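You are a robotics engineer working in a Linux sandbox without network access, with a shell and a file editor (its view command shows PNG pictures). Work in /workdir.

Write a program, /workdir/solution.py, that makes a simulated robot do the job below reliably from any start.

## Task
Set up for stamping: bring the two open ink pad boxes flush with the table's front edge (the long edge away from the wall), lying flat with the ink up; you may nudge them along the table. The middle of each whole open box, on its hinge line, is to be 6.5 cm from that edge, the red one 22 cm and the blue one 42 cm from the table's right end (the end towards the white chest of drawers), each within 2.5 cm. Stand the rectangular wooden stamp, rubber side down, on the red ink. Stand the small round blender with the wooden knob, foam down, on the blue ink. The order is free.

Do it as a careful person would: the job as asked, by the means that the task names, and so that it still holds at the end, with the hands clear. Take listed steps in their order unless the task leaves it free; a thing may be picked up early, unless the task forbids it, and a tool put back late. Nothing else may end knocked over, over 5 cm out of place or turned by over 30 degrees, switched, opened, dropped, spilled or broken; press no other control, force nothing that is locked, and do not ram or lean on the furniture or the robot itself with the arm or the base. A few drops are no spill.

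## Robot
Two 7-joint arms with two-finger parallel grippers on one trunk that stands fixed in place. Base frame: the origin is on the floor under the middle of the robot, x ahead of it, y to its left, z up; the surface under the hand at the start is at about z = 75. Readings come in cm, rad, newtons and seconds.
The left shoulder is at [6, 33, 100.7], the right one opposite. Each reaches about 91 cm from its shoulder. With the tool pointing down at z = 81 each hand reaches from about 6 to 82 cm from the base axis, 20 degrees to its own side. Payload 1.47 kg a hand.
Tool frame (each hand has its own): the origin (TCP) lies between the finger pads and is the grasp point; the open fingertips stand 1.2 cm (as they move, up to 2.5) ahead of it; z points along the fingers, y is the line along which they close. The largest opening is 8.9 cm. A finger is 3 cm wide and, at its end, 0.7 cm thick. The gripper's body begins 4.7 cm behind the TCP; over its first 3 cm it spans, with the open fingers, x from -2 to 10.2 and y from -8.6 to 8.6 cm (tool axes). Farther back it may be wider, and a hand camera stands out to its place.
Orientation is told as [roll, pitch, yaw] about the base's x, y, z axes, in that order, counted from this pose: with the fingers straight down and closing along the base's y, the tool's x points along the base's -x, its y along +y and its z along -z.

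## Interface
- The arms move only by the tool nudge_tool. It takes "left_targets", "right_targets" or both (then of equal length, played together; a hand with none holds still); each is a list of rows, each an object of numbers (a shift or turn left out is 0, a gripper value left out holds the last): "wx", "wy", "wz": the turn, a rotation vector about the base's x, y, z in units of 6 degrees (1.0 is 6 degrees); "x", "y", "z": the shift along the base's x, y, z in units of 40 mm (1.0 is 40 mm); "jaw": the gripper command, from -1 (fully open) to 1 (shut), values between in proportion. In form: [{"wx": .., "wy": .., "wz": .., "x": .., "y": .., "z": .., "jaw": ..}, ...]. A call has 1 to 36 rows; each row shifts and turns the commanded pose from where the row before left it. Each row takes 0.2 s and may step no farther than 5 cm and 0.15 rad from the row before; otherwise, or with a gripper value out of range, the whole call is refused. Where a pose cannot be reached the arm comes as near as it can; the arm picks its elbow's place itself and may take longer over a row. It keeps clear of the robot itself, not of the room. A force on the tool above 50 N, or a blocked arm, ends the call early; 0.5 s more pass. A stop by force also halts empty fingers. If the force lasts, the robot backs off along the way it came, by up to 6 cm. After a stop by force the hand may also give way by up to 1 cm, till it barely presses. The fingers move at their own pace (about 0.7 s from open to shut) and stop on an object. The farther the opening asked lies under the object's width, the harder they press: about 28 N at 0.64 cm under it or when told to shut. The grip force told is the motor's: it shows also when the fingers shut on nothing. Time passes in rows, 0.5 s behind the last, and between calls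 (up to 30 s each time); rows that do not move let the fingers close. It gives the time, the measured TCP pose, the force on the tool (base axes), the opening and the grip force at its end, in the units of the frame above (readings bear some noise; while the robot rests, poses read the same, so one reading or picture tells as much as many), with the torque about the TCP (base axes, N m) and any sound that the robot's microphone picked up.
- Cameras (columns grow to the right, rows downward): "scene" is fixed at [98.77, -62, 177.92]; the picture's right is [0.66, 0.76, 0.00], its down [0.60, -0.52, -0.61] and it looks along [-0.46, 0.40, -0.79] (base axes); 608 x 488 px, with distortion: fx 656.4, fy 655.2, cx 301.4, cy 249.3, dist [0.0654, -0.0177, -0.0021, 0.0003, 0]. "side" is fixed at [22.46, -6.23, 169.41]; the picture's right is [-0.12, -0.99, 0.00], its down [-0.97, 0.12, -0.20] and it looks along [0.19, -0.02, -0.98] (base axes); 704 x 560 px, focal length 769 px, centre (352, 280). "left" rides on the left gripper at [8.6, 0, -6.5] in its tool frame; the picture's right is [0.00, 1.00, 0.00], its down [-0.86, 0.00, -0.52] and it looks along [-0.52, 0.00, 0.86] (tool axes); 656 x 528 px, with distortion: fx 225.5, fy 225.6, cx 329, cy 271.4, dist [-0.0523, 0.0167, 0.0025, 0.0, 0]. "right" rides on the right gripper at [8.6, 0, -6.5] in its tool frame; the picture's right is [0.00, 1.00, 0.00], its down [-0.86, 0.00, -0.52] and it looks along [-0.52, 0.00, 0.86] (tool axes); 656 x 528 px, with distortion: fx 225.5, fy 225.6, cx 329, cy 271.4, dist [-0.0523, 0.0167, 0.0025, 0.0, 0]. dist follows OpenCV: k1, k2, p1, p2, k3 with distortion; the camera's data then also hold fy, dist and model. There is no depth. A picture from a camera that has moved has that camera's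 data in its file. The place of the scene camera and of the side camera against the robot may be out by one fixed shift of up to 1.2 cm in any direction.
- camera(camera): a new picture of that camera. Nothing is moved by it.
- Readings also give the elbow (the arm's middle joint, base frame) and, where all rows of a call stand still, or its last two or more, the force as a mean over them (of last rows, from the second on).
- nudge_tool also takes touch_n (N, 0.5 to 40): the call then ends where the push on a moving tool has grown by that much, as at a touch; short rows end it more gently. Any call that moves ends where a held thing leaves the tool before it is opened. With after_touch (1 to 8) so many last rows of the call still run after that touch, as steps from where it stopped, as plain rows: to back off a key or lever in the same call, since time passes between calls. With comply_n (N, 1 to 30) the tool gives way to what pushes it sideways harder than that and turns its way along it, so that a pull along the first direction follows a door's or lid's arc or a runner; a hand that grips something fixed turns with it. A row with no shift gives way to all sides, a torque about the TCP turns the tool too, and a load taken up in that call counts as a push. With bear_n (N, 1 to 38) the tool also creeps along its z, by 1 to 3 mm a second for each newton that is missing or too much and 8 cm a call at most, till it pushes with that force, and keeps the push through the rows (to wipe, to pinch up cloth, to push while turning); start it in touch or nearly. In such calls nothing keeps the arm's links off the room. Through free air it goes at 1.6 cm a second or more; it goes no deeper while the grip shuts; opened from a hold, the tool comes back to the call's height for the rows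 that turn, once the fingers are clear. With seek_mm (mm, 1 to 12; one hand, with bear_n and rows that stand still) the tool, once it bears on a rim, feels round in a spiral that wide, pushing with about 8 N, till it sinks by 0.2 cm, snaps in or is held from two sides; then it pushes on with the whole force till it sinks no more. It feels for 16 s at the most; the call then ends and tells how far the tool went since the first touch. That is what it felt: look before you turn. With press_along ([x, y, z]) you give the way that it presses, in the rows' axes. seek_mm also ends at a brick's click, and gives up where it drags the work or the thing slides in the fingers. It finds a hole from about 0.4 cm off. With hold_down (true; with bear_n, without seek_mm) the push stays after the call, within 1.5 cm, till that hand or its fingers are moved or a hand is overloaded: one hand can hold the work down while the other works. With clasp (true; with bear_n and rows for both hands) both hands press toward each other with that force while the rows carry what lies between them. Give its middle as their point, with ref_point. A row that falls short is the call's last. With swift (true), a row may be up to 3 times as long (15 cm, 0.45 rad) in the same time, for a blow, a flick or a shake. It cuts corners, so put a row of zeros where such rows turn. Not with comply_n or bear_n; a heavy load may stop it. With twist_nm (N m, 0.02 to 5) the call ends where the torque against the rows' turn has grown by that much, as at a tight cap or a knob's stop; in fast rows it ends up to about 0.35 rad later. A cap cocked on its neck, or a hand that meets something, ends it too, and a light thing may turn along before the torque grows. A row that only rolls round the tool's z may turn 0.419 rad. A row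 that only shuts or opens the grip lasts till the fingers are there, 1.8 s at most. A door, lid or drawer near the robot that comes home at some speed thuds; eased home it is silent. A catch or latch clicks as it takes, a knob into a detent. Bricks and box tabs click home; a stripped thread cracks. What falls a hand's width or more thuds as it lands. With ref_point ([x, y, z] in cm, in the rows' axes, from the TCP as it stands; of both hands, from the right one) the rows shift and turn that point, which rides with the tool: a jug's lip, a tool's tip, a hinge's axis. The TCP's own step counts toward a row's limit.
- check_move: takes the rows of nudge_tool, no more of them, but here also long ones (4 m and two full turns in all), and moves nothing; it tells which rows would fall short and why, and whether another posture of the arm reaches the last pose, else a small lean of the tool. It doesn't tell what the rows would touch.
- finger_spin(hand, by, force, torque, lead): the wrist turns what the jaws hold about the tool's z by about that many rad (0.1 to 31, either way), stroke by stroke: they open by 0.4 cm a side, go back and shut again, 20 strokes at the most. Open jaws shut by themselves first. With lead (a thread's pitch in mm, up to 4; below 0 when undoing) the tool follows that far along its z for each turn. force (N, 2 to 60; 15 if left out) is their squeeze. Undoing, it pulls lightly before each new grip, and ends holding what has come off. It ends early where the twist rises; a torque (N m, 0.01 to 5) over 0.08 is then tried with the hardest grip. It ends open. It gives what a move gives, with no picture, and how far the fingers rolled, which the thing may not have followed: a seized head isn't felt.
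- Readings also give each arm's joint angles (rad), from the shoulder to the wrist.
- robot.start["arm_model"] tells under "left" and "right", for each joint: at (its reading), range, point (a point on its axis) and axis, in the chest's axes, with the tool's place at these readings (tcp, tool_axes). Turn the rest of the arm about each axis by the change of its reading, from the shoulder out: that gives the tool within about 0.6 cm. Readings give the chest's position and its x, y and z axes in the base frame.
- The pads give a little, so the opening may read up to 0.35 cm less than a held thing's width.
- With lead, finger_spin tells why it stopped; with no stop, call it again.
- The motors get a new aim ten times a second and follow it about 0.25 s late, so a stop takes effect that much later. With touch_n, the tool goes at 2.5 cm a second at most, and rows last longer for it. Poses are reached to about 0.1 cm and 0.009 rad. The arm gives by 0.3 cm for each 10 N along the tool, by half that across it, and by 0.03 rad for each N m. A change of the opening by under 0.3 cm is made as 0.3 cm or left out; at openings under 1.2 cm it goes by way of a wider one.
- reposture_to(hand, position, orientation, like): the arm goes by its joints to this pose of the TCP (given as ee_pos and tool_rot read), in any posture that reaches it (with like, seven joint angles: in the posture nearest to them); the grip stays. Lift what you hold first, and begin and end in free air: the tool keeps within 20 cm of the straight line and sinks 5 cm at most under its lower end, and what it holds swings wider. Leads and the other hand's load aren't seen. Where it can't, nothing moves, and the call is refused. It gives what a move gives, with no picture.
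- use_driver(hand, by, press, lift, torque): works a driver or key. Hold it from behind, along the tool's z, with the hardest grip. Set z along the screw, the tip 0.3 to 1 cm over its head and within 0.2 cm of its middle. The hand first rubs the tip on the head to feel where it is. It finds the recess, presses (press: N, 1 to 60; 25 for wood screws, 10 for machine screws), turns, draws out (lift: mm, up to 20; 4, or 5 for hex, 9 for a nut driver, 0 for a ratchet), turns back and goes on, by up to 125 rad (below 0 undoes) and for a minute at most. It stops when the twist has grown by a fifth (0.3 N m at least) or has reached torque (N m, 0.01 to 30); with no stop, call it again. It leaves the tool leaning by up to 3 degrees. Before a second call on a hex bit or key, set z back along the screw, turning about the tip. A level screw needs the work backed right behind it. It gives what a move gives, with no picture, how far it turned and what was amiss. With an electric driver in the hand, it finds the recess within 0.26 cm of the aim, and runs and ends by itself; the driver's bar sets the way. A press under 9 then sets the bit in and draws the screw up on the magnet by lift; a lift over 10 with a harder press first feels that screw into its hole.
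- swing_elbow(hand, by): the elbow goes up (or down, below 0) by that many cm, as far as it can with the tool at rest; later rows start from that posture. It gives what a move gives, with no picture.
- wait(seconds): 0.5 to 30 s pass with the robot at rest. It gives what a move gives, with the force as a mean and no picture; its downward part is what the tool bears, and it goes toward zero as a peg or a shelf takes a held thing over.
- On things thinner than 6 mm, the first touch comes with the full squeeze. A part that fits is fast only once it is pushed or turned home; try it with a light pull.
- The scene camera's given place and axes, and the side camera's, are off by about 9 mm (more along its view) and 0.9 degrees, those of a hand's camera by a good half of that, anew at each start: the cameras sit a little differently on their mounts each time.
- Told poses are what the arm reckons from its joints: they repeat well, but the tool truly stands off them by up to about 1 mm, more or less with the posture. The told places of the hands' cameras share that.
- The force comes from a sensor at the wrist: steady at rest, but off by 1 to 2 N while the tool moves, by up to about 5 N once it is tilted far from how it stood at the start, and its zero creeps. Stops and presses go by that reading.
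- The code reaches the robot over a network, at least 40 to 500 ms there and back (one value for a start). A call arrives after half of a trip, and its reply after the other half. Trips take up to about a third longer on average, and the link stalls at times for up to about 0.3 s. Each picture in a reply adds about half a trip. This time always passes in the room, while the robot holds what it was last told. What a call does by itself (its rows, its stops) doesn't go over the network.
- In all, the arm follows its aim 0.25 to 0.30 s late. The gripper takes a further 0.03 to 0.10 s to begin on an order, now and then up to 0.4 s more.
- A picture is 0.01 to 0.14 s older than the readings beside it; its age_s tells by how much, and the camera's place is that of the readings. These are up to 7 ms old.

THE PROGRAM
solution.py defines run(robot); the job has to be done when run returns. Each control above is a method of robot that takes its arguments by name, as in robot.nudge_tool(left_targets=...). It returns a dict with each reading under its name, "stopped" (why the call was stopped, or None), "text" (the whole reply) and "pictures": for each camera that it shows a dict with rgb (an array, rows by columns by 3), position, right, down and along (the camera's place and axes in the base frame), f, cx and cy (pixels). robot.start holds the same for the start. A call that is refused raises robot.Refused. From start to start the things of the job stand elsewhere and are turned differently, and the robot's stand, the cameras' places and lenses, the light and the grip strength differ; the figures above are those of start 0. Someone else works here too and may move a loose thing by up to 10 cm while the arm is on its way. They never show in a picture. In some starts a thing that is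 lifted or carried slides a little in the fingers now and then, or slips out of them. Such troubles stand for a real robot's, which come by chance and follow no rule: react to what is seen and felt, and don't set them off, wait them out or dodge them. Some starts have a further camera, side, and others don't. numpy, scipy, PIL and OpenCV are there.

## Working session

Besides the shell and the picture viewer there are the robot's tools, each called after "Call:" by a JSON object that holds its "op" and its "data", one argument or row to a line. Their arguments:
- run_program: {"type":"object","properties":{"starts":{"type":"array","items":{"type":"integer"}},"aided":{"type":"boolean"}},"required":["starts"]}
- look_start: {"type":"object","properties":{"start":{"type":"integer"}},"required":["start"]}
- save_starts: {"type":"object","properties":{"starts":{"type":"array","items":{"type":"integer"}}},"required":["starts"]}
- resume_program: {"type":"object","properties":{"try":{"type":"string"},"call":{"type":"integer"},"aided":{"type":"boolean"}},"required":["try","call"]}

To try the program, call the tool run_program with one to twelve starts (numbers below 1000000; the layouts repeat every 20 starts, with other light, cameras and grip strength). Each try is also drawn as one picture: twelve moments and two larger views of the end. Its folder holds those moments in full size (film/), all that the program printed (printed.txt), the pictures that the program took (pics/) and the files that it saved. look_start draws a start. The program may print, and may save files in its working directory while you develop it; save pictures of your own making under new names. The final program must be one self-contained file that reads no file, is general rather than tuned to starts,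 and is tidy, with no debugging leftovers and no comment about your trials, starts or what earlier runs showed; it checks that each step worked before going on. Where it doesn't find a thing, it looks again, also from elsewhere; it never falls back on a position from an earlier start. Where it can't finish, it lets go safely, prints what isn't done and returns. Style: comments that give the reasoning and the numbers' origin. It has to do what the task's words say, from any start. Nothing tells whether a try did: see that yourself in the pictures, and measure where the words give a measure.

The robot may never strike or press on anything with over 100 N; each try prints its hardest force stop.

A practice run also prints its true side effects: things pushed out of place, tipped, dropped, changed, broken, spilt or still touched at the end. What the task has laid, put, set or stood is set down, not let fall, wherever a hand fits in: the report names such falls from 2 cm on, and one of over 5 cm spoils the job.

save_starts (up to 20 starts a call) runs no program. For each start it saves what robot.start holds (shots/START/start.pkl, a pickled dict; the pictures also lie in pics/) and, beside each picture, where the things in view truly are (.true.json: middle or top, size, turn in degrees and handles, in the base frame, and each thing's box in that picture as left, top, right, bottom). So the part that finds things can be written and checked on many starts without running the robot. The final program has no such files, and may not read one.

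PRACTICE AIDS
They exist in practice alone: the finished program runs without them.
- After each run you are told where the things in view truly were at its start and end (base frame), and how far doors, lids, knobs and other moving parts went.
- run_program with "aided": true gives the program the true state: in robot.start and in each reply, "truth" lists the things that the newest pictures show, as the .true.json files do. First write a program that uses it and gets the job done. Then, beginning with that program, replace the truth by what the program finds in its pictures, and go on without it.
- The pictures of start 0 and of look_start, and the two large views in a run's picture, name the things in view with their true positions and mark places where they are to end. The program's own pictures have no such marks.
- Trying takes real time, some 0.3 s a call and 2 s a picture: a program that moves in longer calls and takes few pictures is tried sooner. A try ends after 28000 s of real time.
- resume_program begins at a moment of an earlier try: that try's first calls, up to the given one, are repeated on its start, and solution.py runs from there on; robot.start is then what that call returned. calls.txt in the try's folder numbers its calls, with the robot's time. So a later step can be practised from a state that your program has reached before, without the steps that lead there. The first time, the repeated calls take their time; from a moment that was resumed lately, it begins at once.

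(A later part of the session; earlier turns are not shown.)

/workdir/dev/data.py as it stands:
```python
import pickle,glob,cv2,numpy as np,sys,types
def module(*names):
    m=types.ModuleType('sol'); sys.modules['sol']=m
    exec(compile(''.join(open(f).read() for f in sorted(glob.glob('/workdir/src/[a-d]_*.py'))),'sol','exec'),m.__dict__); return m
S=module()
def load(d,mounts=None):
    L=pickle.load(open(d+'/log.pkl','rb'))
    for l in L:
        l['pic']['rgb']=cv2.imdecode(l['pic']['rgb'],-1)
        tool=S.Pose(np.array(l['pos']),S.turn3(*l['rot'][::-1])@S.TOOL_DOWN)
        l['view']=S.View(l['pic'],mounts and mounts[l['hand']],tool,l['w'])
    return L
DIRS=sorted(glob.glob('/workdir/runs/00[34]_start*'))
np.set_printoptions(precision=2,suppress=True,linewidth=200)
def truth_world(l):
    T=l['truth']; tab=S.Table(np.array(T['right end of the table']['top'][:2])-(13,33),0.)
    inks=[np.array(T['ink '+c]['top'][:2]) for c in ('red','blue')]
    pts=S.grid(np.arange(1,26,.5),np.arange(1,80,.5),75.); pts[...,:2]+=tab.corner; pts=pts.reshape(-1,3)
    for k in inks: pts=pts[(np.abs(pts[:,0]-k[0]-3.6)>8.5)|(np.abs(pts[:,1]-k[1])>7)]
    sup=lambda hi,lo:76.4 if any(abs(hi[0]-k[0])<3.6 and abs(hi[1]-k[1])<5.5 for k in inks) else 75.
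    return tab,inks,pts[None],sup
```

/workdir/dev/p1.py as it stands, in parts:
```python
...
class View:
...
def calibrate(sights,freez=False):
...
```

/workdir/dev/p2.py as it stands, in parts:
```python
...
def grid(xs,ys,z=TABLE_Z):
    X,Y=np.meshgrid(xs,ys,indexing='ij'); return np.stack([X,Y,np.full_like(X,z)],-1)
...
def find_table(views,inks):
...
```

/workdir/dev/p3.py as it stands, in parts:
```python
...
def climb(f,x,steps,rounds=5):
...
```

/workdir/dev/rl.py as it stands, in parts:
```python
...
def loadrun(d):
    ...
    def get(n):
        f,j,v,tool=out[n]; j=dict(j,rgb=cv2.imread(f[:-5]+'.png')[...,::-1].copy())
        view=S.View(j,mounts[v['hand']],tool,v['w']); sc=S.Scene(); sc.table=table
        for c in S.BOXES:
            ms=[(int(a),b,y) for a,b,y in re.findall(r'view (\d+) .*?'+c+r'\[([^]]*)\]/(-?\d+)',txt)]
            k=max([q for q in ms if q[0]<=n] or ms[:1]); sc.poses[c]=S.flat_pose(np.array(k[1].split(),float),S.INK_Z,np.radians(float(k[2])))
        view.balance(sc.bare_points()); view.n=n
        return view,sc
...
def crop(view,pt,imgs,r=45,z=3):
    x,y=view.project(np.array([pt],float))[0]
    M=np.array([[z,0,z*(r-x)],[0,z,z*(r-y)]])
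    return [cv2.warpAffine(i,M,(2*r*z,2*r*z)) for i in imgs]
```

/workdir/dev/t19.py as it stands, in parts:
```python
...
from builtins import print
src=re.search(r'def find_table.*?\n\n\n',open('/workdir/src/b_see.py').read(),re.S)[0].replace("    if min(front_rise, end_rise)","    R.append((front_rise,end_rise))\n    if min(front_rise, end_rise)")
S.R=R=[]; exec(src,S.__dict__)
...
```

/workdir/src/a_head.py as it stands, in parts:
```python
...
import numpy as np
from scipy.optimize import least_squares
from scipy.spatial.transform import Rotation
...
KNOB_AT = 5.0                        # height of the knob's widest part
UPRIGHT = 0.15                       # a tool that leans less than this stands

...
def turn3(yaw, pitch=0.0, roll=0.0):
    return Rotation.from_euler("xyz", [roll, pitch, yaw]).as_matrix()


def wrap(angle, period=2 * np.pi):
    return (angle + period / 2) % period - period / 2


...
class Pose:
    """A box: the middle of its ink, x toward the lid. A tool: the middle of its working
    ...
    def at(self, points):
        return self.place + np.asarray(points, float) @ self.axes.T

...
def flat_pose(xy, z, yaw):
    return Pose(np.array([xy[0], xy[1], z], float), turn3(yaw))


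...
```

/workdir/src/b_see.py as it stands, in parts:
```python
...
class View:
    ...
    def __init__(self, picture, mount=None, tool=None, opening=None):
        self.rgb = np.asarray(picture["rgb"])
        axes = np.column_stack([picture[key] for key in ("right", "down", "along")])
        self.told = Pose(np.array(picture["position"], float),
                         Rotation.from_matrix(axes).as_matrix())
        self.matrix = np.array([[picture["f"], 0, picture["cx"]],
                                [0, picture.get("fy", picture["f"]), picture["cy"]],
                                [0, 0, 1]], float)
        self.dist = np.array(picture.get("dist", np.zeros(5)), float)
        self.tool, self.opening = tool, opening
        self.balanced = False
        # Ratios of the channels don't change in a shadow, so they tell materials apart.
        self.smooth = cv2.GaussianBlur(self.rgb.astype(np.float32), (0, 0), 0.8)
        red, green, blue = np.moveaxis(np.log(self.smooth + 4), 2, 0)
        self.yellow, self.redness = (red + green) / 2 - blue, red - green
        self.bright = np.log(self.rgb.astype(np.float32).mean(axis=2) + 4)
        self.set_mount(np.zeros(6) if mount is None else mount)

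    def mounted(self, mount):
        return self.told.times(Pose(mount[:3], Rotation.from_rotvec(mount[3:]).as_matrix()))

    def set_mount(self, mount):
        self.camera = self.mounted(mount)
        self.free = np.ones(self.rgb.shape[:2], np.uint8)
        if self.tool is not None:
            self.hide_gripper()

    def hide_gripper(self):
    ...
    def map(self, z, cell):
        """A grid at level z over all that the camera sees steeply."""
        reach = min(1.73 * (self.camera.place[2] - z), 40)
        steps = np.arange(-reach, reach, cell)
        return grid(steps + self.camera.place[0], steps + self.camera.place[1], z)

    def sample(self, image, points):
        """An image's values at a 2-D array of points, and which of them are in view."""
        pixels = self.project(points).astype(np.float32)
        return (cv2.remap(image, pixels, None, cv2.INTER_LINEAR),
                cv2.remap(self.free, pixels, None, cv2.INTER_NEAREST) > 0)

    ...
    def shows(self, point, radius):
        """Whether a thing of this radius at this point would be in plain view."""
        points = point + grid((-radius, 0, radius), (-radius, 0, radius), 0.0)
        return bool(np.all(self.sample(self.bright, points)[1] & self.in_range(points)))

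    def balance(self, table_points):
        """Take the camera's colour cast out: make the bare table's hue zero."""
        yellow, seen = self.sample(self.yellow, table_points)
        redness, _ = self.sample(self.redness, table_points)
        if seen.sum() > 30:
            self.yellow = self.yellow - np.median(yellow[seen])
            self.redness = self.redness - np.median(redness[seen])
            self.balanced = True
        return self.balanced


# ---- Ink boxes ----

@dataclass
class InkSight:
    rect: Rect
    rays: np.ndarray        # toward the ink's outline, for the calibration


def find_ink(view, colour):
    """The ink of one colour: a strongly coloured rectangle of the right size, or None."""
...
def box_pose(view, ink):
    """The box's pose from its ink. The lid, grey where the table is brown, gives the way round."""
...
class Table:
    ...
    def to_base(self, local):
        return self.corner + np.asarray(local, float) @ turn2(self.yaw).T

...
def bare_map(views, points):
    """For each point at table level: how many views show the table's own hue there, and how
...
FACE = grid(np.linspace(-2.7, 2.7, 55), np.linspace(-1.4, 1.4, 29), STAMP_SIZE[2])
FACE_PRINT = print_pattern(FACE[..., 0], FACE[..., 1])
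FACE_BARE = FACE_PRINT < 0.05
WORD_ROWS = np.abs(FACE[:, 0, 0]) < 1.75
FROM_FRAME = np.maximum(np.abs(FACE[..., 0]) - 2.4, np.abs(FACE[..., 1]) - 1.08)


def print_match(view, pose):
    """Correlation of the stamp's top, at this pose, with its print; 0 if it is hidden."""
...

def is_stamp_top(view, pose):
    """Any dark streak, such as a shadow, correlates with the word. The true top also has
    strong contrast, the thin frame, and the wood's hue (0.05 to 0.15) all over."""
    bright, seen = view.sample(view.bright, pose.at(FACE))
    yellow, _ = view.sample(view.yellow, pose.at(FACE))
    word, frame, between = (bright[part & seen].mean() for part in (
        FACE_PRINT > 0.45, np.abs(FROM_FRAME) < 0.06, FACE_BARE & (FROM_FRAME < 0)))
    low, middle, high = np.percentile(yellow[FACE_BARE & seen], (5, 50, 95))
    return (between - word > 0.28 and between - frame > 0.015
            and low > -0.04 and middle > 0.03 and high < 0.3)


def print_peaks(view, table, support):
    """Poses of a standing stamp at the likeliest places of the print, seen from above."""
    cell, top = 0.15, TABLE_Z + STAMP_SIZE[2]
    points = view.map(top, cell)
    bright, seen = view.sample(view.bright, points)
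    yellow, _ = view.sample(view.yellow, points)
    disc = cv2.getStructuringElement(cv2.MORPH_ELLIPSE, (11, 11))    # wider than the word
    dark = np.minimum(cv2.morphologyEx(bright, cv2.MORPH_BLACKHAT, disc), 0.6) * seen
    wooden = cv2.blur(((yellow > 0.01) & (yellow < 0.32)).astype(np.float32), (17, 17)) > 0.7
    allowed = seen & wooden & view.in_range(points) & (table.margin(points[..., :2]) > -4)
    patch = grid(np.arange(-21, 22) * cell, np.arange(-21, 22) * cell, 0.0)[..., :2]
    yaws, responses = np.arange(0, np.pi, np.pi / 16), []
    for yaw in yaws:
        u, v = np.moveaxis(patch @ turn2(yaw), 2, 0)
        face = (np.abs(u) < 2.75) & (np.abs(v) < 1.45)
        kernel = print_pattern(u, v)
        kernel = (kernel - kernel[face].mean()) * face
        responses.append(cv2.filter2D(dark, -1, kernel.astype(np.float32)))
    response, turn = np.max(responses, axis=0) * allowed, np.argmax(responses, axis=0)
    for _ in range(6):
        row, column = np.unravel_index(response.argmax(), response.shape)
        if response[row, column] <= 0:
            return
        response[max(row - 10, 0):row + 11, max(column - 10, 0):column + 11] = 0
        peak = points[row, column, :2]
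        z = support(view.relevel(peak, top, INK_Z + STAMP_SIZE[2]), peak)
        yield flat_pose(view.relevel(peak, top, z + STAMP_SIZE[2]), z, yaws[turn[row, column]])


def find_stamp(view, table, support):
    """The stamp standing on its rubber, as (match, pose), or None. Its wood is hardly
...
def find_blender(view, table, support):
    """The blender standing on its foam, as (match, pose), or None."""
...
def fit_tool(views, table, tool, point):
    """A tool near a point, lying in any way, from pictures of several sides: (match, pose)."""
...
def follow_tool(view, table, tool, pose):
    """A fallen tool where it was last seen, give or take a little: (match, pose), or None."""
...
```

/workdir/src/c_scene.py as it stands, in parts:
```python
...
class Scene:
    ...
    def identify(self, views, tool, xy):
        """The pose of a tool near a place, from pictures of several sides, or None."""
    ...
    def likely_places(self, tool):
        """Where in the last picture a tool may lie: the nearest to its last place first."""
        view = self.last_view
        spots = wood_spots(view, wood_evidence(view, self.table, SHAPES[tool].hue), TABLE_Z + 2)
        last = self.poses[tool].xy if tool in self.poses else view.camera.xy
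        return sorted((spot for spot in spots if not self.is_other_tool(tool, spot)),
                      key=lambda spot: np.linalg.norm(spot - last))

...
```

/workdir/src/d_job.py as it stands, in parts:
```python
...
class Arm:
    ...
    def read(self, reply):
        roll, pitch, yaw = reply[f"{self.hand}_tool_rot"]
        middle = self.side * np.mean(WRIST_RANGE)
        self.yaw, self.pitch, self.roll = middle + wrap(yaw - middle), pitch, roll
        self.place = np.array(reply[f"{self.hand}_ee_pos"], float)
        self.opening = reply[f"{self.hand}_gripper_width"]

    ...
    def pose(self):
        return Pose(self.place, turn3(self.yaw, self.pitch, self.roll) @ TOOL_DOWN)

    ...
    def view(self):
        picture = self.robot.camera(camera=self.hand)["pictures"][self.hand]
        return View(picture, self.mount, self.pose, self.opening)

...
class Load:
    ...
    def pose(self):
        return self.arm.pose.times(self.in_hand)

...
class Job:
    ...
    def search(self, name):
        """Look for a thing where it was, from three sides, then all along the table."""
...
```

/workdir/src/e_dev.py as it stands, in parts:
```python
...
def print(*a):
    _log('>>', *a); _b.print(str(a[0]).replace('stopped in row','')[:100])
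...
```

Call:
{"op": "save_starts", "data": {
  "starts": [9140,9141,9142,9143,9144,9145,9146,9147,9148,9149,9150,9151,9152,9153,9154,9155,9156,9157,9158,9159]
}}

```text
shots/9140: start.pkl, pics/000_scene.true.json, pics/000_right.true.json, pics/000_left.true.json, pics/000_side.true.json
shots/9141: start.pkl, pics/000_scene.true.json, pics/000_right.true.json, pics/000_left.true.json, pics/000_side.true.json
shots/9142: start.pkl, pics/000_scene.true.json, pics/000_right.true.json, pics/000_left.true.json, pics/000_side.true.json
shots/9143: start.pkl, pics/000_scene.true.json, pics/000_right.true.json, pics/000_left.true.json, pics/000_side.true.json
shots/9144: start.pkl, pics/000_scene.true.json, pics/000_right.true.json, pics/000_left.true.json, pics/000_side.true.json
shots/9145: start.pkl, pics/000_scene.true.json, pics/000_right.true.json, pics/000_left.true.json, pics/000_side.true.json
shots/9146: start.pkl, pics/000_scene.true.json, pics/000_right.true.json, pics/000_left.true.json, pics/000_side.true.json
shots/9147: start.pkl, pics/000_scene.true.json, pics/000_right.true.json, pics/000_left.true.json, pics/000_side.true.json
shots/9148: start.pkl, pics/000_scene.true.json, pics/000_right.true.json, pics/000_left.true.json, pics/000_side.true.json
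shots/9149: start.pkl, pics/000_scene.true.json, pics/000_right.true.json, pics/000_left.true.json, pics/000_side.true.json
shots/9150: start.pkl, pics/000_scene.true.json, pics/000_right.true.json, pics/000_left.true.json, pics/000_side.true.json
shots/9151: start.pkl, pics/000_scene.true.json, pics/000_right.true.json, pics/000_left.true.json, pics/000_side.true.json
shots/9152: start.pkl, pics/000_scene.true.json, pics/000_right.true.json, pics/000_left.true.json, pics/000_side.true.json
shots/9153: start.pkl, pics/000_scene.true.json, pics/000_right.true.json, pics/000_left.true.json, pics/000_side.true.json
shots/9154: start.pkl, pics/000_scene.true.json, pics/000_right.true.json, pics/000_left.true.json, pics/000_side.true.json
shots/9155: start.pkl, pics/000_scene.true.json, pics/000_right.true.json, pics/000_left.true.json, pics/000_side.true.json
shots/9156: start.pkl, pics/000_scene.true.json, pics/000_right.true.json, pics/000_left.true.json, pics/000_side.true.json
shots/9157: start.pkl, pics/000_scene.true.json, pics/000_right.true.json, pics/000_left.true.json, pics/000_side.true.json
shots/9158: start.pkl, pics/000_scene.true.json, pics/000_right.true.json, pics/000_left.true.json, pics/000_side.true.json
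shots/9159: start.pkl, pics/000_scene.true.json, pics/000_right.true.json, pics/000_left.true.json, pics/000_side.true.json
```

```bash
cd /workdir && cat > dev/u2.py <<'E'
import glob,cv2,numpy as np,re,json,pickle
np.set_printoptions(precision=2,suppress=True,linewidth=200)
out={}
for f in glob.glob('/workdir/runs/*/pics/000_*t.png')+glob.glob('/workdir/shots/*/pics/*t.png'):
    m=re.search(r'(?:start|shots/)(\d+)/pics/.*(left|right)',f)
    if not m or (int(m[1]),m[2]) in out: continue
    im=cv2.imread(f)[...,::-1].astype(np.float32)
    c=im[40:200,200:460].reshape(-1,3); t=np.median(c,axis=0)
    body=im[490:520,250:410]; g=body.mean(2)
    noise=(g-cv2.GaussianBlur(g,(0,0),2))[4:-4,4:-4].std()
    cn=np.log(body[...,0]+4)-np.log(body[...,2]+4); cn=cv2.GaussianBlur(cn,(0,0),.8); cn=(cn-cv2.GaussianBlur(cn,(0,0),5)).std()
    b=np.median(body.reshape(-1,3),0)
    gr=im.mean(2); e=np.abs(cv2.Sobel(gr,-1,1,0,ksize=1))[300:440]; e2=np.abs(gr[300:440,8:]-gr[300:440,:-8])
    sharp=np.percentile(e,99.7)/np.percentile(e2,99)
    out[(int(m[1]),m[2])]=np.array([t[0],t[1],np.log(b[0]/b[2]),np.log(b[0]*b[2])/2-np.log(b[1]),noise,cn*100,sharp,b[1]]),f
K=list(out); A=np.array([out[k][0] for k in K]); print(len(K))
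pickle.dump(out,open('/workdir/dev/camstats.pkl','wb'))
for i,n in enumerate('tabR tabG warm magenta noise cnoise sharp body'.split()):
    o=np.argsort(A[:,i]); print(n,np.percentile(A[:,i],[1,10,50,90,99]))
    print('   lo',*[f'{K[j][0]}{K[j][1][0]}:{A[j,i]:.2f}' for j in o[:5]],' hi',*[f'{K[j][0]}{K[j][1][0]}:{A[j,i]:.2f}' for j in o[::-1][:7]])
E
python3 dev/u2.py
```

```text
568
tabR [ 91.   103.   119.   141.   166.98]
   lo 9116r:83.00 212l:86.00 301r:86.00 9128r:88.00 417l:90.00  hi 7303r:225.00 240l:191.00 9153r:182.00 9091l:174.00 9123r:171.00 30l:171.00 123l:165.00
tabG [ 76.67  85.   100.   118.   139.  ]
   lo 9116r:69.00 301r:73.00 212l:74.00 9098l:75.00 9014r:75.00  hi 7303r:192.00 9153r:155.00 9091l:145.00 9123r:143.00 9140r:141.00 216r:139.00 240l:139.00
warm [-0.09 -0.01  0.08  0.19  0.28]
   lo 25r:-0.16 9073r:-0.11 9024l:-0.11 122r:-0.10 9128l:-0.09  hi 9144l:0.44 9082l:0.33 31l:0.32 9029r:0.31 240l:0.30 9121l:0.29 9065r:0.28
magenta [-0.05 -0.03 -0.01  0.    0.02]
   lo 52l:-0.06 9120r:-0.06 204r:-0.06 25r:-0.06 9035l:-0.05  hi 344l:0.04 9132r:0.02 9027r:0.02 9042l:0.02 9122l:0.02 9059r:0.02 9124l:0.02
noise [0.58 0.72 1.99 5.98 8.62]
   lo 9104r:0.53 9129l:0.55 8r:0.56 105r:0.56 30l:0.57  hi 9091l:10.54 9077r:10.26 207r:10.01 9082l:9.07 9132l:8.77 104r:8.64 9064r:8.60
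cnoise [ 0.2   0.26  0.64  4.14 12.35]
   lo 7303r:0.16 9043r:0.18 216l:0.19 9090l:0.19 9031r:0.20  hi 201r:14.63 9047r:13.50 9080r:12.95 9157r:12.81 7308r:12.69 108r:12.53 7300r:12.26
sharp [0.61 0.66 0.81 0.92 0.99]
   lo 9056r:0.59 115r:0.59 417r:0.60 300l:0.60 9154l:0.60  hi 9014r:1.03 9025r:1.02 9068l:1.00 9053r:1.00 9135r:1.00 9040r:0.99 17r:0.99
body [ 80.  101.7 136.  167.  189. ]
   lo 9107l:72.00 100r:74.00 15l:77.00 9r:77.00 203r:79.00  hi 7303r:255.00 123l:207.00 9090l:200.00 9038r:194.00 240l:189.00 9123l:189.00 216l:189.00
```

```bash
cd /workdir/dev && ls -d ../runs/00[34]_start* | wc -l && cat > u4.py <<'E'
from data import *
import time,collections,sys
def load2(d,target):
    L=pickle.load(open(d+'/log.pkl','rb')); ref={}
    for l in L:
        im=cv2.imdecode(l['pic']['rgb'],-1)
        if l['hand'] not in ref and l['tag'].startswith('cal'):
            ref[l['hand']]=np.median(im[40:300,200:460,0])
        l['im']=im
    for l in L:
        g=target/ref[l['hand']] if target else 1
        l['pic']['rgb']=np.clip(l.pop('im')*g,0,255).round().astype(np.uint8)
        tool=S.Pose(np.array(l['pos']),S.turn3(*l['rot'][::-1])@S.TOOL_DOWN)
        l['view']=S.View(l['pic'],None,tool,l['w'])
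    return L
for target in map(int,sys.argv[1:]):
  R=collections.defaultdict(list); miss=collections.Counter(); TE=[]; bad=collections.Counter(); cal=[]
  for d in DIRS:
    L=load2(d,target); C=[l for l in L if l['tag'].startswith('cal')]
    sg=[(l['hand'],l['view'],c,S.find_ink(l['view'],c)) for l in C for c in('red','blue')]
    M,worst=S.calibrate([s for s in sg if s[3]]); cal.append(worst)
    for l in L:
        l['view'].set_mount(M[l['hand']]); l['view'].balance(truth_world(l)[2])
    tab,inks,_,_=truth_world(L[0]); t=S.find_table([l['view'] for l in C if l['view'].balanced],inks)
    TE.append(np.abs([t.to_base((0,y))-tab.to_base((0,y)) for y in (22,42)]).max() if t else 99)
    if TE[-1]>1: t=tab
    for l in L:
        if l['tag'] in('toolgrip','toolup','toolover','toolset'): continue
        v=l['view']; T=l['truth']; _,inks,_,sup=truth_world(l)
        if not v.balanced: miss['unbal']+=1; continue
        for name,key,f in(('stamp','wooden block stamp',S.find_stamp),('blender','foam ink blender',S.find_blender),('red','ink red',0),('blue','ink blue',0)):
            tr=T[key]; c=np.array(tr.get('centre',tr.get('top')))
            if f: r=f(v,t,sup)
            else:
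                r=S.find_ink(v,name); r=r and (1,S.box_pose(v,r.rect))
            if r is None:
                if v.shows(c,3.5 if f else 5.5) or (l['tag'][:4]==('tool' if f else 'none') or l['tag'][:3]==('none' if f else 'box')) and (l['hand']=='right')==(name in('stamp','red')): miss[name]+=1
                continue
            err=r[1].xy-c[:2]
            if np.linalg.norm(err)>1 or (not f and abs(S.wrap(r[1].yaw-np.radians(tr['yaw']+90)))>.2): bad[name]+=1; continue
            R[name].append(np.linalg.norm(err))
  print(target,'cal %.2f'%max(cal),'table',np.array(TE),'miss',dict(miss),'bad',dict(bad),*[f'{k}:{len(a)} {np.median(a):.2f}/{max(a):.2f}' for k,a in sorted(R.items())],flush=True)
E
(python3 u4.py 0 190 > /tmp/a.txt &  python3 u4.py 160 220 > /tmp/b.txt; wait); cat /tmp/a.txt /tmp/b.txt; python3 - <<'E'
import sys; sys.path.insert(0,'/workdir/dev')
from rl import *
for d,n in (('027_start7303',1),('022_start240',5)):
    try:
        v,_=loadrun(d)(n); print(d,np.median(v.rgb[40:300,200:460,0]))
    except Exception as e: print(e)
E
```

```text
11
0 cal 0.06 table [0.7  0.26 0.1  0.22 0.1  0.1  0.2  0.1  0.1  0.11 0.2 ] miss {'stamp': 1, 'blender': 1} bad {} blender:89 0.09/0.29 blue:150 0.08/0.22 red:155 0.14/0.45 stamp:110 0.15/0.45
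190 cal 0.06 table [0.7  0.2  0.1  0.22 0.1  0.33 0.2  0.16 0.1  0.1  0.2 ] miss {'blender': 4, 'stamp': 46} bad {} blender:91 0.10/0.30 blue:150 0.08/0.22 red:154 0.13/0.45 stamp:54 0.16/0.40
160 cal 0.06 table [0.7  0.26 0.1  0.22 0.1  0.1  0.2  0.16 0.1  0.11 0.2 ] miss {'stamp': 12, 'blender': 1} bad {} blender:90 0.10/0.29 blue:150 0.08/0.22 red:155 0.13/0.44 stamp:96 0.15/0.42
220 cal 0.07 table [0.7  0.4  0.14 0.1  0.1  0.1  0.2  0.76 0.33 0.1  0.2 ] miss {'stamp': 77, 'blender': 17, 'blue': 1} bad {} blender:78 0.11/0.54 blue:149 0.08/0.25 red:154 0.14/0.44 stamp:15 0.17/0.35
027_start7303 231.0
022_start240 182.0
```

```bash
cd /workdir && python3 - <<'E'
import re
p='src/b_see.py'; s=open(p).read()
old="""        self.yellow, self.redness = (red + green) / 2 - blue, red - green
"""
new="""        self.yellow, self.redness = (red + green) / 2 - blue, red - green
        import os; MODE=os.environ.get('MODE','near')
        cut = (self.rgb > 252).astype(np.float32)
        self.glare = cv2.GaussianBlur(cut[..., 0], (0, 0), 0.8) > float(os.environ.get('TH',0.3))
        if MODE == 'near':
            nearest = tuple(distance_transform_edt(self.glare, return_indices=True)[1])
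            self.yellow, self.redness = np.maximum(self.yellow, self.yellow[nearest]), np.maximum(self.redness, self.redness[nearest])
        if MODE == 'blur':
            w = (~self.glare).astype(np.float32)
            a = np.dstack([self.yellow * w, self.redness * w, w])
            t = sum(cv2.GaussianBlur(a, (0, 0), k) / k ** 2 for k in (1.5, 4, 12))
            self.yellow, self.redness = (np.where(self.glare, np.maximum(im, t[..., i] / (t[..., 2] + 1e-12)), im) for i, im in enumerate((self.yellow, self.redness)))
"""
assert old in s; open(p,'w').write(s.replace(old,new))
p='src/a_head.py'; s=open(p).read()
s=s.replace("from scipy.optimize","from scipy.ndimage import distance_transform_edt\nfrom scipy.optimize"); open(p,'w').write(s)
E
cd dev; (MODE=near python3 u4.py 190 230 > /tmp/a.txt &  MODE=blur python3 u4.py 190 230 > /tmp/b.txt; wait); cat /tmp/a.txt /tmp/b.txt
```

```text
190 cal 0.06 table [0.51 0.2  0.22 0.22 0.1  0.33 0.41 0.16 0.33 0.1  0.2 ] miss {'stamp': 5, 'blender': 2} bad {'blender': 1} blender:91 0.10/0.30 blue:150 0.08/0.22 red:154 0.13/0.45 stamp:105 0.15/0.40
230 cal 0.10 table [ 0.7   0.4  99.    0.1   0.1   0.43  0.42 99.    0.45  0.1   0.2 ] miss {'blender': 17, 'stamp': 21, 'blue': 1} bad {'blender': 1} blender:71 0.12/0.31 blue:149 0.08/0.27 red:155 0.14/0.44 stamp:82 0.16/0.39
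190 cal 0.06 table [0.51 0.2  0.22 0.22 0.1  0.33 0.41 0.21 0.25 0.1  0.2 ] miss {'stamp': 8, 'blender': 2} bad {'blender': 1} blender:92 0.10/0.30 blue:150 0.08/0.22 red:154 0.13/0.45 stamp:102 0.16/0.40
230 cal 0.10 table [ 0.7   0.4   0.58  0.1   0.17  0.56  0.41 13.38 16.47  0.1   0.2 ] miss {'blender': 18, 'stamp': 23, 'blue': 1} bad {'blender': 1} blender:70 0.11/0.35 blue:149 0.08/0.27 red:155 0.14/0.44 stamp:79 0.16/0.39
```

```bash
cd /workdir && cp src_bak_025/a_head.py src_bak_025/b_see.py src/ && python3 - <<'E'
p='src/b_see.py'; s=open(p).read()
old=s[s.index('    def balance(self, table_points):'):s.index('# ---- Ink boxes ----')]
new='''    def balance(self, table_points):
        """Take the camera's colour cast out: make the bare table's hue zero."""
        import os
        yellow, seen = self.sample(self.yellow, table_points)
        redness, _ = self.sample(self.redness, table_points)
        cut = cv2.GaussianBlur((self.rgb > 253).astype(np.float32), (0, 0), 0.8)
        TH = float(os.environ.get('TH', 0.3))
        seen &= self.sample(cut, table_points)[0][..., 0] < TH
        if seen.sum() > 30:
            self.yellow = self.yellow - np.median(yellow[seen])
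            self.redness = self.redness - np.median(redness[seen])
            lost = np.maximum(-self.redness, 0) * (cut[..., 0] > TH)
            self.yellow, self.redness = self.yellow + lost / 2, self.redness + lost
            self.yellow = np.where(cut[..., 1] > TH, np.maximum(self.yellow, float(os.environ.get('HUE', 0.15))), self.yellow)
            self.balanced = True
        return self.balanced


'''
open(p,'w').write(s.replace(old,new))
E
cd dev; (HUE=0.12 python3 u4.py 190 230 > /tmp/a.txt &  HUE=0.18 python3 u4.py 190 230 > /tmp/b.txt; wait); cat /tmp/a.txt /tmp/b.txt
```

```text
190 cal 0.06 table [0.7  0.26 0.13 0.22 0.1  0.1  0.2  0.1  0.1  0.11 0.2 ] miss {'stamp': 1, 'blender': 1} bad {'stamp': 16, 'blender': 1} blender:89 0.09/0.30 blue:150 0.08/0.22 red:154 0.13/0.45 stamp:109 0.15/0.40
230 cal 0.10 table [ 0.7   0.2   7.22  0.22  0.1  99.    0.21  0.47  0.13  0.11  0.2 ] miss {'blender': 4, 'stamp': 11, 'blue': 1} bad {'stamp': 5} blender:82 0.10/0.34 blue:149 0.08/0.27 red:155 0.14/0.44 stamp:93 0.16/0.39
190 cal 0.06 table [0.7  0.26 0.13 0.22 0.1  0.1  0.2  0.1  0.1  0.11 0.2 ] miss {'stamp': 1, 'blender': 2} bad {'stamp': 17, 'blender': 4} blender:89 0.10/0.30 blue:150 0.08/0.22 red:154 0.13/0.45 stamp:109 0.15/0.40
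230 cal 0.10 table [ 0.7   0.2   7.22  0.27  0.1  99.    0.21  0.59  0.21  0.12  0.2 ] miss {'blender': 5, 'stamp': 11, 'blue': 1} bad {'stamp': 5, 'blender': 5} blender:79 0.10/0.37 blue:149 0.08/0.27 red:155 0.14/0.44 stamp:93 0.16/0.39
```

```bash
cd /workdir/dev && python3 - <<'E'
s=open('u4.py').read()
s=s.replace("bad[name]+=1; continue","bad[name]+=1; BAD.append((v,r,name)); continue").replace("for target in map","BAD=[]\nfor target in map")
s+='''
from rl import crop
ims=[]
for v,r,name in BAD[:24]:
    im=crop(v,r[1].at((0,0,2)),[v.rgb[...,::-1].copy()],r=50,z=2)[0]; cv2.putText(im,'%s %.2f'%(name,r[0]),(2,14),0,.5,(255,0,0),1); cv2.circle(im,(100,100),2,(0,0,255),-1); ims.append(im)
while len(ims)%6 or not ims: ims.append(np.zeros((200,200,3),np.uint8))
cv2.imwrite('/workdir/v/bad%s.png'%sys.argv[-1],np.vstack([np.hstack(ims[i:i+6]) for i in range(0,len(ims),6)]))
'''
open('u4.py','w').write(s)
E
HUE=0.12 python3 u4.py 190
```

```text
190 cal 0.06 table [0.7  0.26 0.13 0.22 0.1  0.1  0.2  0.1  0.1  0.11 0.2 ] miss {'stamp': 1, 'blender': 1} bad {'stamp': 16, 'blender': 1} blender:89 0.09/0.30 blue:150 0.08/0.22 red:154 0.13/0.45 stamp:109 0.15/0.40
```

View /workdir/v/bad190.png

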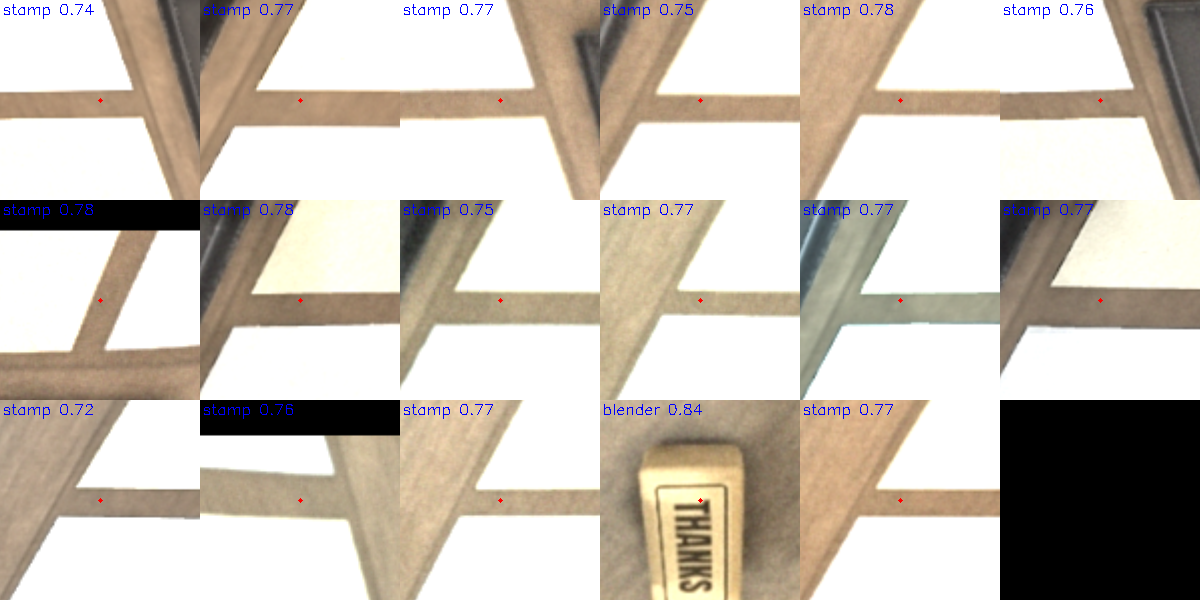

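```bash
cd /workdir/dev && python3 - <<'E'
s=open('u4.py').read()
s=s.replace("g=target/ref[l['hand']] if target else 1","g=target/ref[l['hand']] if target and l['hand'] in os.environ.get('HANDS','left right') else 1").replace("import time,","import os,time,")
s=s.replace("            err=r[1].xy-c[:2]\n","""            err=r[1].xy-c[:2]
            if name=='stamp':
                br,seen=v.sample(v.bright,r[1].at(S.FACE)); u,w=S.FACE[...,0],S.FACE[...,1]
                word=br[(S.FACE_PRINT>.45)&seen].mean(); ends=[(np.abs(u-e)<.12)&(np.abs(w)<.45)&seen for e in (-2.13,2.13)]
                lines=br[S.WORD_ROWS][:,np.abs(S.FACE[0,:,1])<.4].mean(1); st=np.std(lines-cv2.blur(lines[:,None],(1,9))[:,0])
                E[np.linalg.norm(err)>1].append((min([br[e].mean()-word for e in ends if e.any()]),st,r[0]))
""").replace("BAD=[]\n","BAD=[]; E={True:[],False:[]}\n")
s+='''
for k in E:
    if E[k]: print('false' if k else 'true',len(E[k]),np.percentile(E[k],[0,2,10,50,90,100],axis=0).T.round(3).tolist())
'''
open('u4.py','w').write(s)
E
(HUE=0.12 python3 u4.py 0 160 > /tmp/a.txt &  HUE=0.12 HANDS=right python3 u4.py 200 230 > /tmp/b.txt; wait); cat /tmp/a.txt /tmp/b.txt
```

```text
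0 cal 0.06 table [0.7  0.26 0.1  0.22 0.1  0.1  0.2  0.1  0.1  0.11 0.2 ] miss {'stamp': 1, 'blender': 1} bad {} blender:89 0.09/0.29 blue:150 0.08/0.22 red:155 0.14/0.45 stamp:110 0.15/0.45
160 cal 0.06 table [0.7  0.26 0.1  0.22 0.1  0.1  0.2  0.16 0.1  0.11 0.2 ] miss {'stamp': 1, 'blender': 1} bad {'stamp': 8} blender:89 0.10/0.29 blue:150 0.08/0.22 red:155 0.13/0.44 stamp:109 0.15/0.42
false 8 [[-0.05, -0.05, -0.048, -0.008, -0.003, 0.004], [0.01, 0.01, 0.01, 0.01, 0.012, 0.013], [0.747, 0.748, 0.752, 0.771, 0.777, 0.779]]
true 219 [[0.27, 0.363, 0.414, 0.556, 0.689, 0.821], [0.036, 0.076, 0.108, 0.209, 0.334, 0.745], [0.753, 0.794, 0.841, 0.893, 0.917, 0.932]]
200 cal 0.06 table [0.7  0.2  0.1  0.22 0.1  0.1  0.2  0.1  0.1  0.1  0.2 ] miss {'stamp': 2, 'blender': 1} bad {'stamp': 14, 'blender': 1} blender:90 0.10/0.30 blue:150 0.08/0.22 red:154 0.14/0.45 stamp:106 0.15/0.41
230 cal 0.06 table [ 0.7   0.2   0.1   0.1   0.1  99.    0.2   0.16  0.1   0.12  0.2 ] miss {'stamp': 11, 'blender': 2} bad {'stamp': 4} blender:87 0.09/0.29 blue:150 0.08/0.23 red:154 0.14/0.44 stamp:95 0.15/0.47
false 18 [[-0.053, -0.051, -0.043, -0.01, 0.006, 0.035], [0.008, 0.008, 0.008, 0.01, 0.014, 0.306], [0.721, 0.728, 0.741, 0.764, 0.771, 0.777]]
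true 201 [[0.265, 0.287, 0.327, 0.469, 0.635, 0.828], [0.036, 0.078, 0.102, 0.194, 0.332, 0.69], [0.733, 0.775, 0.817, 0.873, 0.907, 0.932]]
```

```bash
cd /workdir && python3 - <<'E'
p='src/b_see.py'; s=open(p).read()
old=s[s.index('def is_stamp_top'):s.index('def print_peaks')]
new='''def is_stamp_top(view, pose):
    """Any dark streak, such as a shadow or the gap between two tags, correlates with the word.
    The true word has strong contrast and two ends, and around it are the thin frame and the
    wood's hue (0.05 to 0.15)."""
    bright, seen = view.sample(view.bright, pose.at(FACE))
    yellow, _ = view.sample(view.yellow, pose.at(FACE))
    word, frame, between, *ends = (bright[part & seen].mean() for part in (
        FACE_PRINT > 0.45, np.abs(FROM_FRAME) < 0.06, FACE_BARE & (FROM_FRAME < 0), *PAST_WORD)
        if np.any(part & seen))
    low, middle, high = np.percentile(yellow[FACE_BARE & seen], (5, 50, 95))
    global LAST; LAST = (between - word, min(ends) - word, between - frame, low, middle, high)
    return (between - word > 0.28 and min(ends) - word > 0.15 and between - frame > 0.015
            and low > -0.04 and middle > 0.03 and high < 0.3)


'''
s=s.replace(old,new)
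s=s.replace("""np.abs(FACE[..., 1]) - 1.08)
""","""np.abs(FACE[..., 1]) - 1.08)
PAST_WORD = [(np.abs(FACE[..., 0] - u) < 0.12) & (np.abs(FACE[..., 1]) < 0.45) for u in (-2.13, 2.13)]
""")
open(p,'w').write(s)
s=open('dev/u4.py').read()
s=s.replace("(name in('stamp','red')): miss[name]+=1","""(name in('stamp','red')):
                    miss[name]+=1
                    if name=='stamp':
                        z=c[2]-1.2; b,m=S.climb(lambda p:S.print_match(v,S.flat_pose(p,z,p[2])),[*c[:2],np.radians(tr['yaw'])],(.25,.25,.08),4)
                        if m: S.is_stamp_top(v,S.flat_pose(b,z,b[2])); print('   ',d[-2:],l['tag'],l['hand'],round(m,2),np.array(S.LAST))
                    if f: BAD.append((v,(0,S.flat_pose(c,c[2]-2,0)),'miss'))""")
s=s.replace("    if TE[-1]>1: t=tab\n","""    if TE[-1]>1:
        t=tab; o=np.min(inks,axis=0); b,n=S.bare_map([l['view'] for l in C],S.grid(np.arange(-35,30,.2)+o[0],np.arange(-50,40,.2)+o[1],75.)); cv2.imwrite('/workdir/v/tab.png',np.hstack([cv2.resize(cv2.cvtColor((255*b/(n+1e-3)).astype(np.uint8),cv2.COLOR_GRAY2BGR),(731,528)),C[1]['view'].rgb[...,::-1]]))
""")
open('dev/u4.py','w').write(s)
E
cd dev; (HUE=0.12 HANDS=left python3 u4.py 231 > /tmp/a.txt &  HUE=0.12 HANDS=right python3 u4.py 230 > /tmp/b.txt; wait); cat /tmp/a.txt /tmp/b.txt
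```

```text
231 cal 0.08 table [99.    0.26  0.1   0.27  0.1   0.16  0.21  0.16  0.12  0.11  0.2 ] miss {'blender': 3, 'blue': 1, 'stamp': 1} bad {} blender:86 0.10/0.24 blue:149 0.09/0.26 red:156 0.14/0.45 stamp:108 0.15/0.42
true 108 [[0.281, 0.3, 0.413, 0.561, 0.69, 0.812], [0.036, 0.075, 0.113, 0.213, 0.336, 0.692], [0.78, 0.795, 0.833, 0.894, 0.919, 0.933]]
    t1 cal0 right 0.74 [0.27 0.27 0.01 0.09 0.12 0.13]
    t1 cal1 right 0.78 [0.25 0.22 0.05 0.12 0.12 0.12]
    t1 toolcheck right 0.72 [0.16 0.16 0.03 0.12 0.12 0.12]
    24 boxhigh right 0.78 [0.28 0.28 0.04 0.11 0.12 0.12]
    24 final right 0.74 [0.21 0.21 0.02 0.12 0.12 0.12]
    25 cal1 right 0.84 [0.27 0.27 0.04 0.12 0.12 0.12]
    25 toolhigh right 0.8 [0.28 0.27 0.15 0.12 0.12 0.12]
    25 toollow right 0.36 [ 0.13  0.09 -0.    0.12  0.12  0.15]
    27 toolhigh right 0.82 [0.25 0.24 0.04 0.12 0.12 0.12]
    27 toolcheck right 0.84 [0.27 0.26 0.07 0.12 0.12 0.12]
    29 toolcheck right 0.78 [0.21 0.21 0.03 0.12 0.12 0.12]
230 cal 0.06 table [ 0.7   0.2   0.1   0.1   0.1  99.    0.2   0.16  0.1   0.12  0.2 ] miss {'stamp': 11, 'blender': 2} bad {} blender:87 0.09/0.29 blue:150 0.08/0.23 red:154 0.14/0.44 stamp:95 0.15/0.47
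true 95 [[0.265, 0.271, 0.31, 0.434, 0.611, 0.79], [0.044, 0.08, 0.105, 0.192, 0.331, 0.683], [0.733, 0.774, 0.816, 0.871, 0.902, 0.926]]
```

View /workdir/v/tab.png

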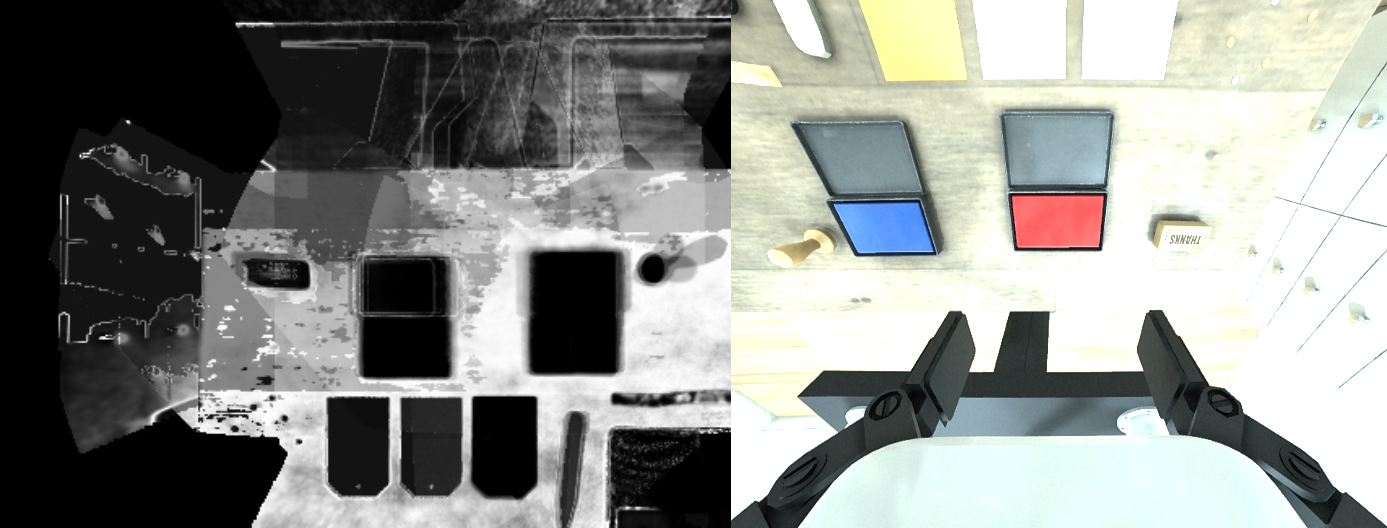

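```bash
cd /workdir && cp src_bak_025/b_see.py src/ && python3 - <<'E'
p='src/b_see.py'; s=open(p).read()
old=s[s.index('    def balance(self, table_points):'):s.index('# ---- Ink boxes ----')]
new='''    def balance(self, table_points):
        """Take the camera's colour cast out: make the bare table's hue zero.
        Overexposure cuts off red first, which is then made up from green. Where green is cut
        off too the hue is lost; what is that bright is paler than the table, like the tools."""
        cut_off = cv2.GaussianBlur((self.rgb > 253).astype(np.float32), (0, 0), 0.8)
        hues, seen = self.sample(np.dstack([self.yellow, self.redness, cut_off[..., 0]]), table_points)
        seen &= hues[..., 2] < 0.3
        if seen.sum() > 30:
            yellow, redness, _ = np.median(hues[seen], axis=0)
            lost = np.maximum(redness - self.redness, 0) * (cut_off[..., 0] > 0.3)
            self.yellow, self.redness = self.yellow - yellow + lost / 2, self.redness - redness + lost
            np.maximum(self.yellow, PALE_WOOD_HUE, out=self.yellow, where=cut_off[..., 1] > 0.3)
            self.balanced = True
        return self.balanced


'''
s=s.replace(old,new)
old=s[s.index('def is_stamp_top'):s.index('def print_peaks')]
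new='''def is_stamp_top(view, pose):
    """Any dark streak, such as a shadow or the gap between two tags, correlates with the word.
    The true word is 0.25 or more darker than the wood beside it and at both its ends; around
    it are the thin frame and the wood's hue (0.05 to 0.15)."""
    bright, seen = view.sample(view.bright, pose.at(FACE))
    yellow, _ = view.sample(view.yellow, pose.at(FACE))
    parts = (FACE_PRINT > 0.45, np.abs(FROM_FRAME) < 0.06, FACE_BARE & (FROM_FRAME < 0), *PAST_WORD)
    word, frame, between, *ends = (bright[part & seen].mean() for part in parts if np.any(part & seen))
    low, middle, high = np.percentile(yellow[FACE_BARE & seen], (5, 50, 95))
    return (min(between, *ends) - word > 0.2 and between - frame > 0.015
            and low > -0.04 and middle > 0.03 and high < 0.3)


'''
s=s.replace(old,new)
s=s.replace("""np.abs(FACE[..., 1]) - 1.08)
""","""np.abs(FACE[..., 1]) - 1.08)
PAST_WORD = [(np.abs(FACE[..., 0] - u) < 0.12) & (np.abs(FACE[..., 1]) < 0.45) for u in (-2.13, 2.13)]
""")
open(p,'w').write(s)
p='src/a_head.py'; s=open(p).read()
s=s.replace("""UPRIGHT = 0.15 ""","""PALE_WOOD_HUE = 0.12                 # what the stamp is yellower than the table (see View)
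UPRIGHT = 0.15 """)
open(p,'w').write(s)
E
cat > dev/u5.py <<'E'
from rl import *
from builtins import print
ld=loadrun('027_start7303')
for n in (1,2,3,4,9,13,14,15,16,17,18,23,24,25,26,43,47,64):
    v,sc=ld(n); r=S.find_stamp(v,sc.table,sc.support); sc.last_view=v
    print(n,r and (round(r[0],2),r[1].place), S.find_blender(v,sc.table,sc.support), np.array(sc.likely_places('stamp')).round(0).tolist() if n in(9,23,64) else '')
for n0,xy in ((13,(52,-30)),(24,(55.4,-32.8)),(47,(55.4,-29.7)),(65,(55.1,-30.5)),(68,(52,-30)),(10,(55,-4.6)),(28,(89,-35)),(32,(78,-34)),(43,(72,-25)),(51,(78.6,-23.7))):
    vs=[ld(n) for n in range(n0,n0+3)]; sc=vs[0][1]; vs=[v for v,_ in vs]
    m,p=S.fit_tool(vs,sc.table,'stamp',np.append(xy,77)); q=sc.identify(vs,'stamp',np.array(xy))
    print(n0,round(m,2),p.at((0,0,1.2)),round(np.degrees(p.lean)),q and (q.at((0,0,1.2)),round(np.degrees(q.lean))),[bool(S.follow_tool(v,sc.table,'stamp',p)) for v in vs])
E
cd dev && python3 u5.py
```

```text
1 (0.84, array([ 55.51, -35.5 ,  75.  ])) None 
2 (0.88, array([ 55.51, -35.54,  75.  ])) None 
3 (0.86, array([ 55.48, -35.67,  75.  ])) None 
4 None None 
9 (0.88, array([ 55.47, -35.55,  75.  ])) None [[56.0, -34.0], [48.0, -27.0], [47.0, -35.0], [46.0, 6.0]]
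13 (0.89, array([ 55.54, -35.6 ,  75.  ])) None 
14 (0.89, array([ 55.5 , -35.56,  75.  ])) None 
15 (0.9, array([ 55.51, -35.49,  75.  ])) None 
16 (0.89, array([ 55.45, -35.55,  75.  ])) None 
17 (0.85, array([ 55.41, -35.54,  75.  ])) None 
18 (0.9, array([ 55.36, -35.52,  75.  ])) None 
23 None None [[55.0, -33.0], [46.0, -26.0]]
24 None None 
25 None None 
26 None None 
43 None None 
47 None None 
64 None None [[55.0, -32.0], [47.0, -35.0]]
13 0.71 [ 55.67 -35.28  75.52] 126 (array([ 55.54, -35.6 ,  76.2 ]), 0) [False, True, True]
24 0.97 [ 55.49 -32.57  76.61] 87 (array([ 55.49, -32.57,  76.61]), 87) [True, True, True]
47 0.97 [ 55.49 -32.62  76.44] 89 (array([ 55.49, -32.62,  76.44]), 89) [True, True, True]
65 0.99 [ 55.53 -32.58  76.55] 90 (array([ 55.53, -32.58,  76.55]), 90) [True, True, True]
68 0.98 [ 55.52 -32.64  76.49] 89 (array([ 55.52, -32.64,  76.49]), 89) [True, True, True]
10 0.0 [45.65  4.42 74.96] 114 None [False, False, False]
28 0.0 [ 94.2  -35.01  72.96] 66 None [False, False, False]
32 0.0 [ 82.51 -40.32  73.39] 117 None [False, False, False]
43 0.82 [ 74.47 -20.07  76.68] 56 None [False, True, False]
51 0.66 [ 77.36 -19.31  76.91] 4 None [False, False, False]
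```

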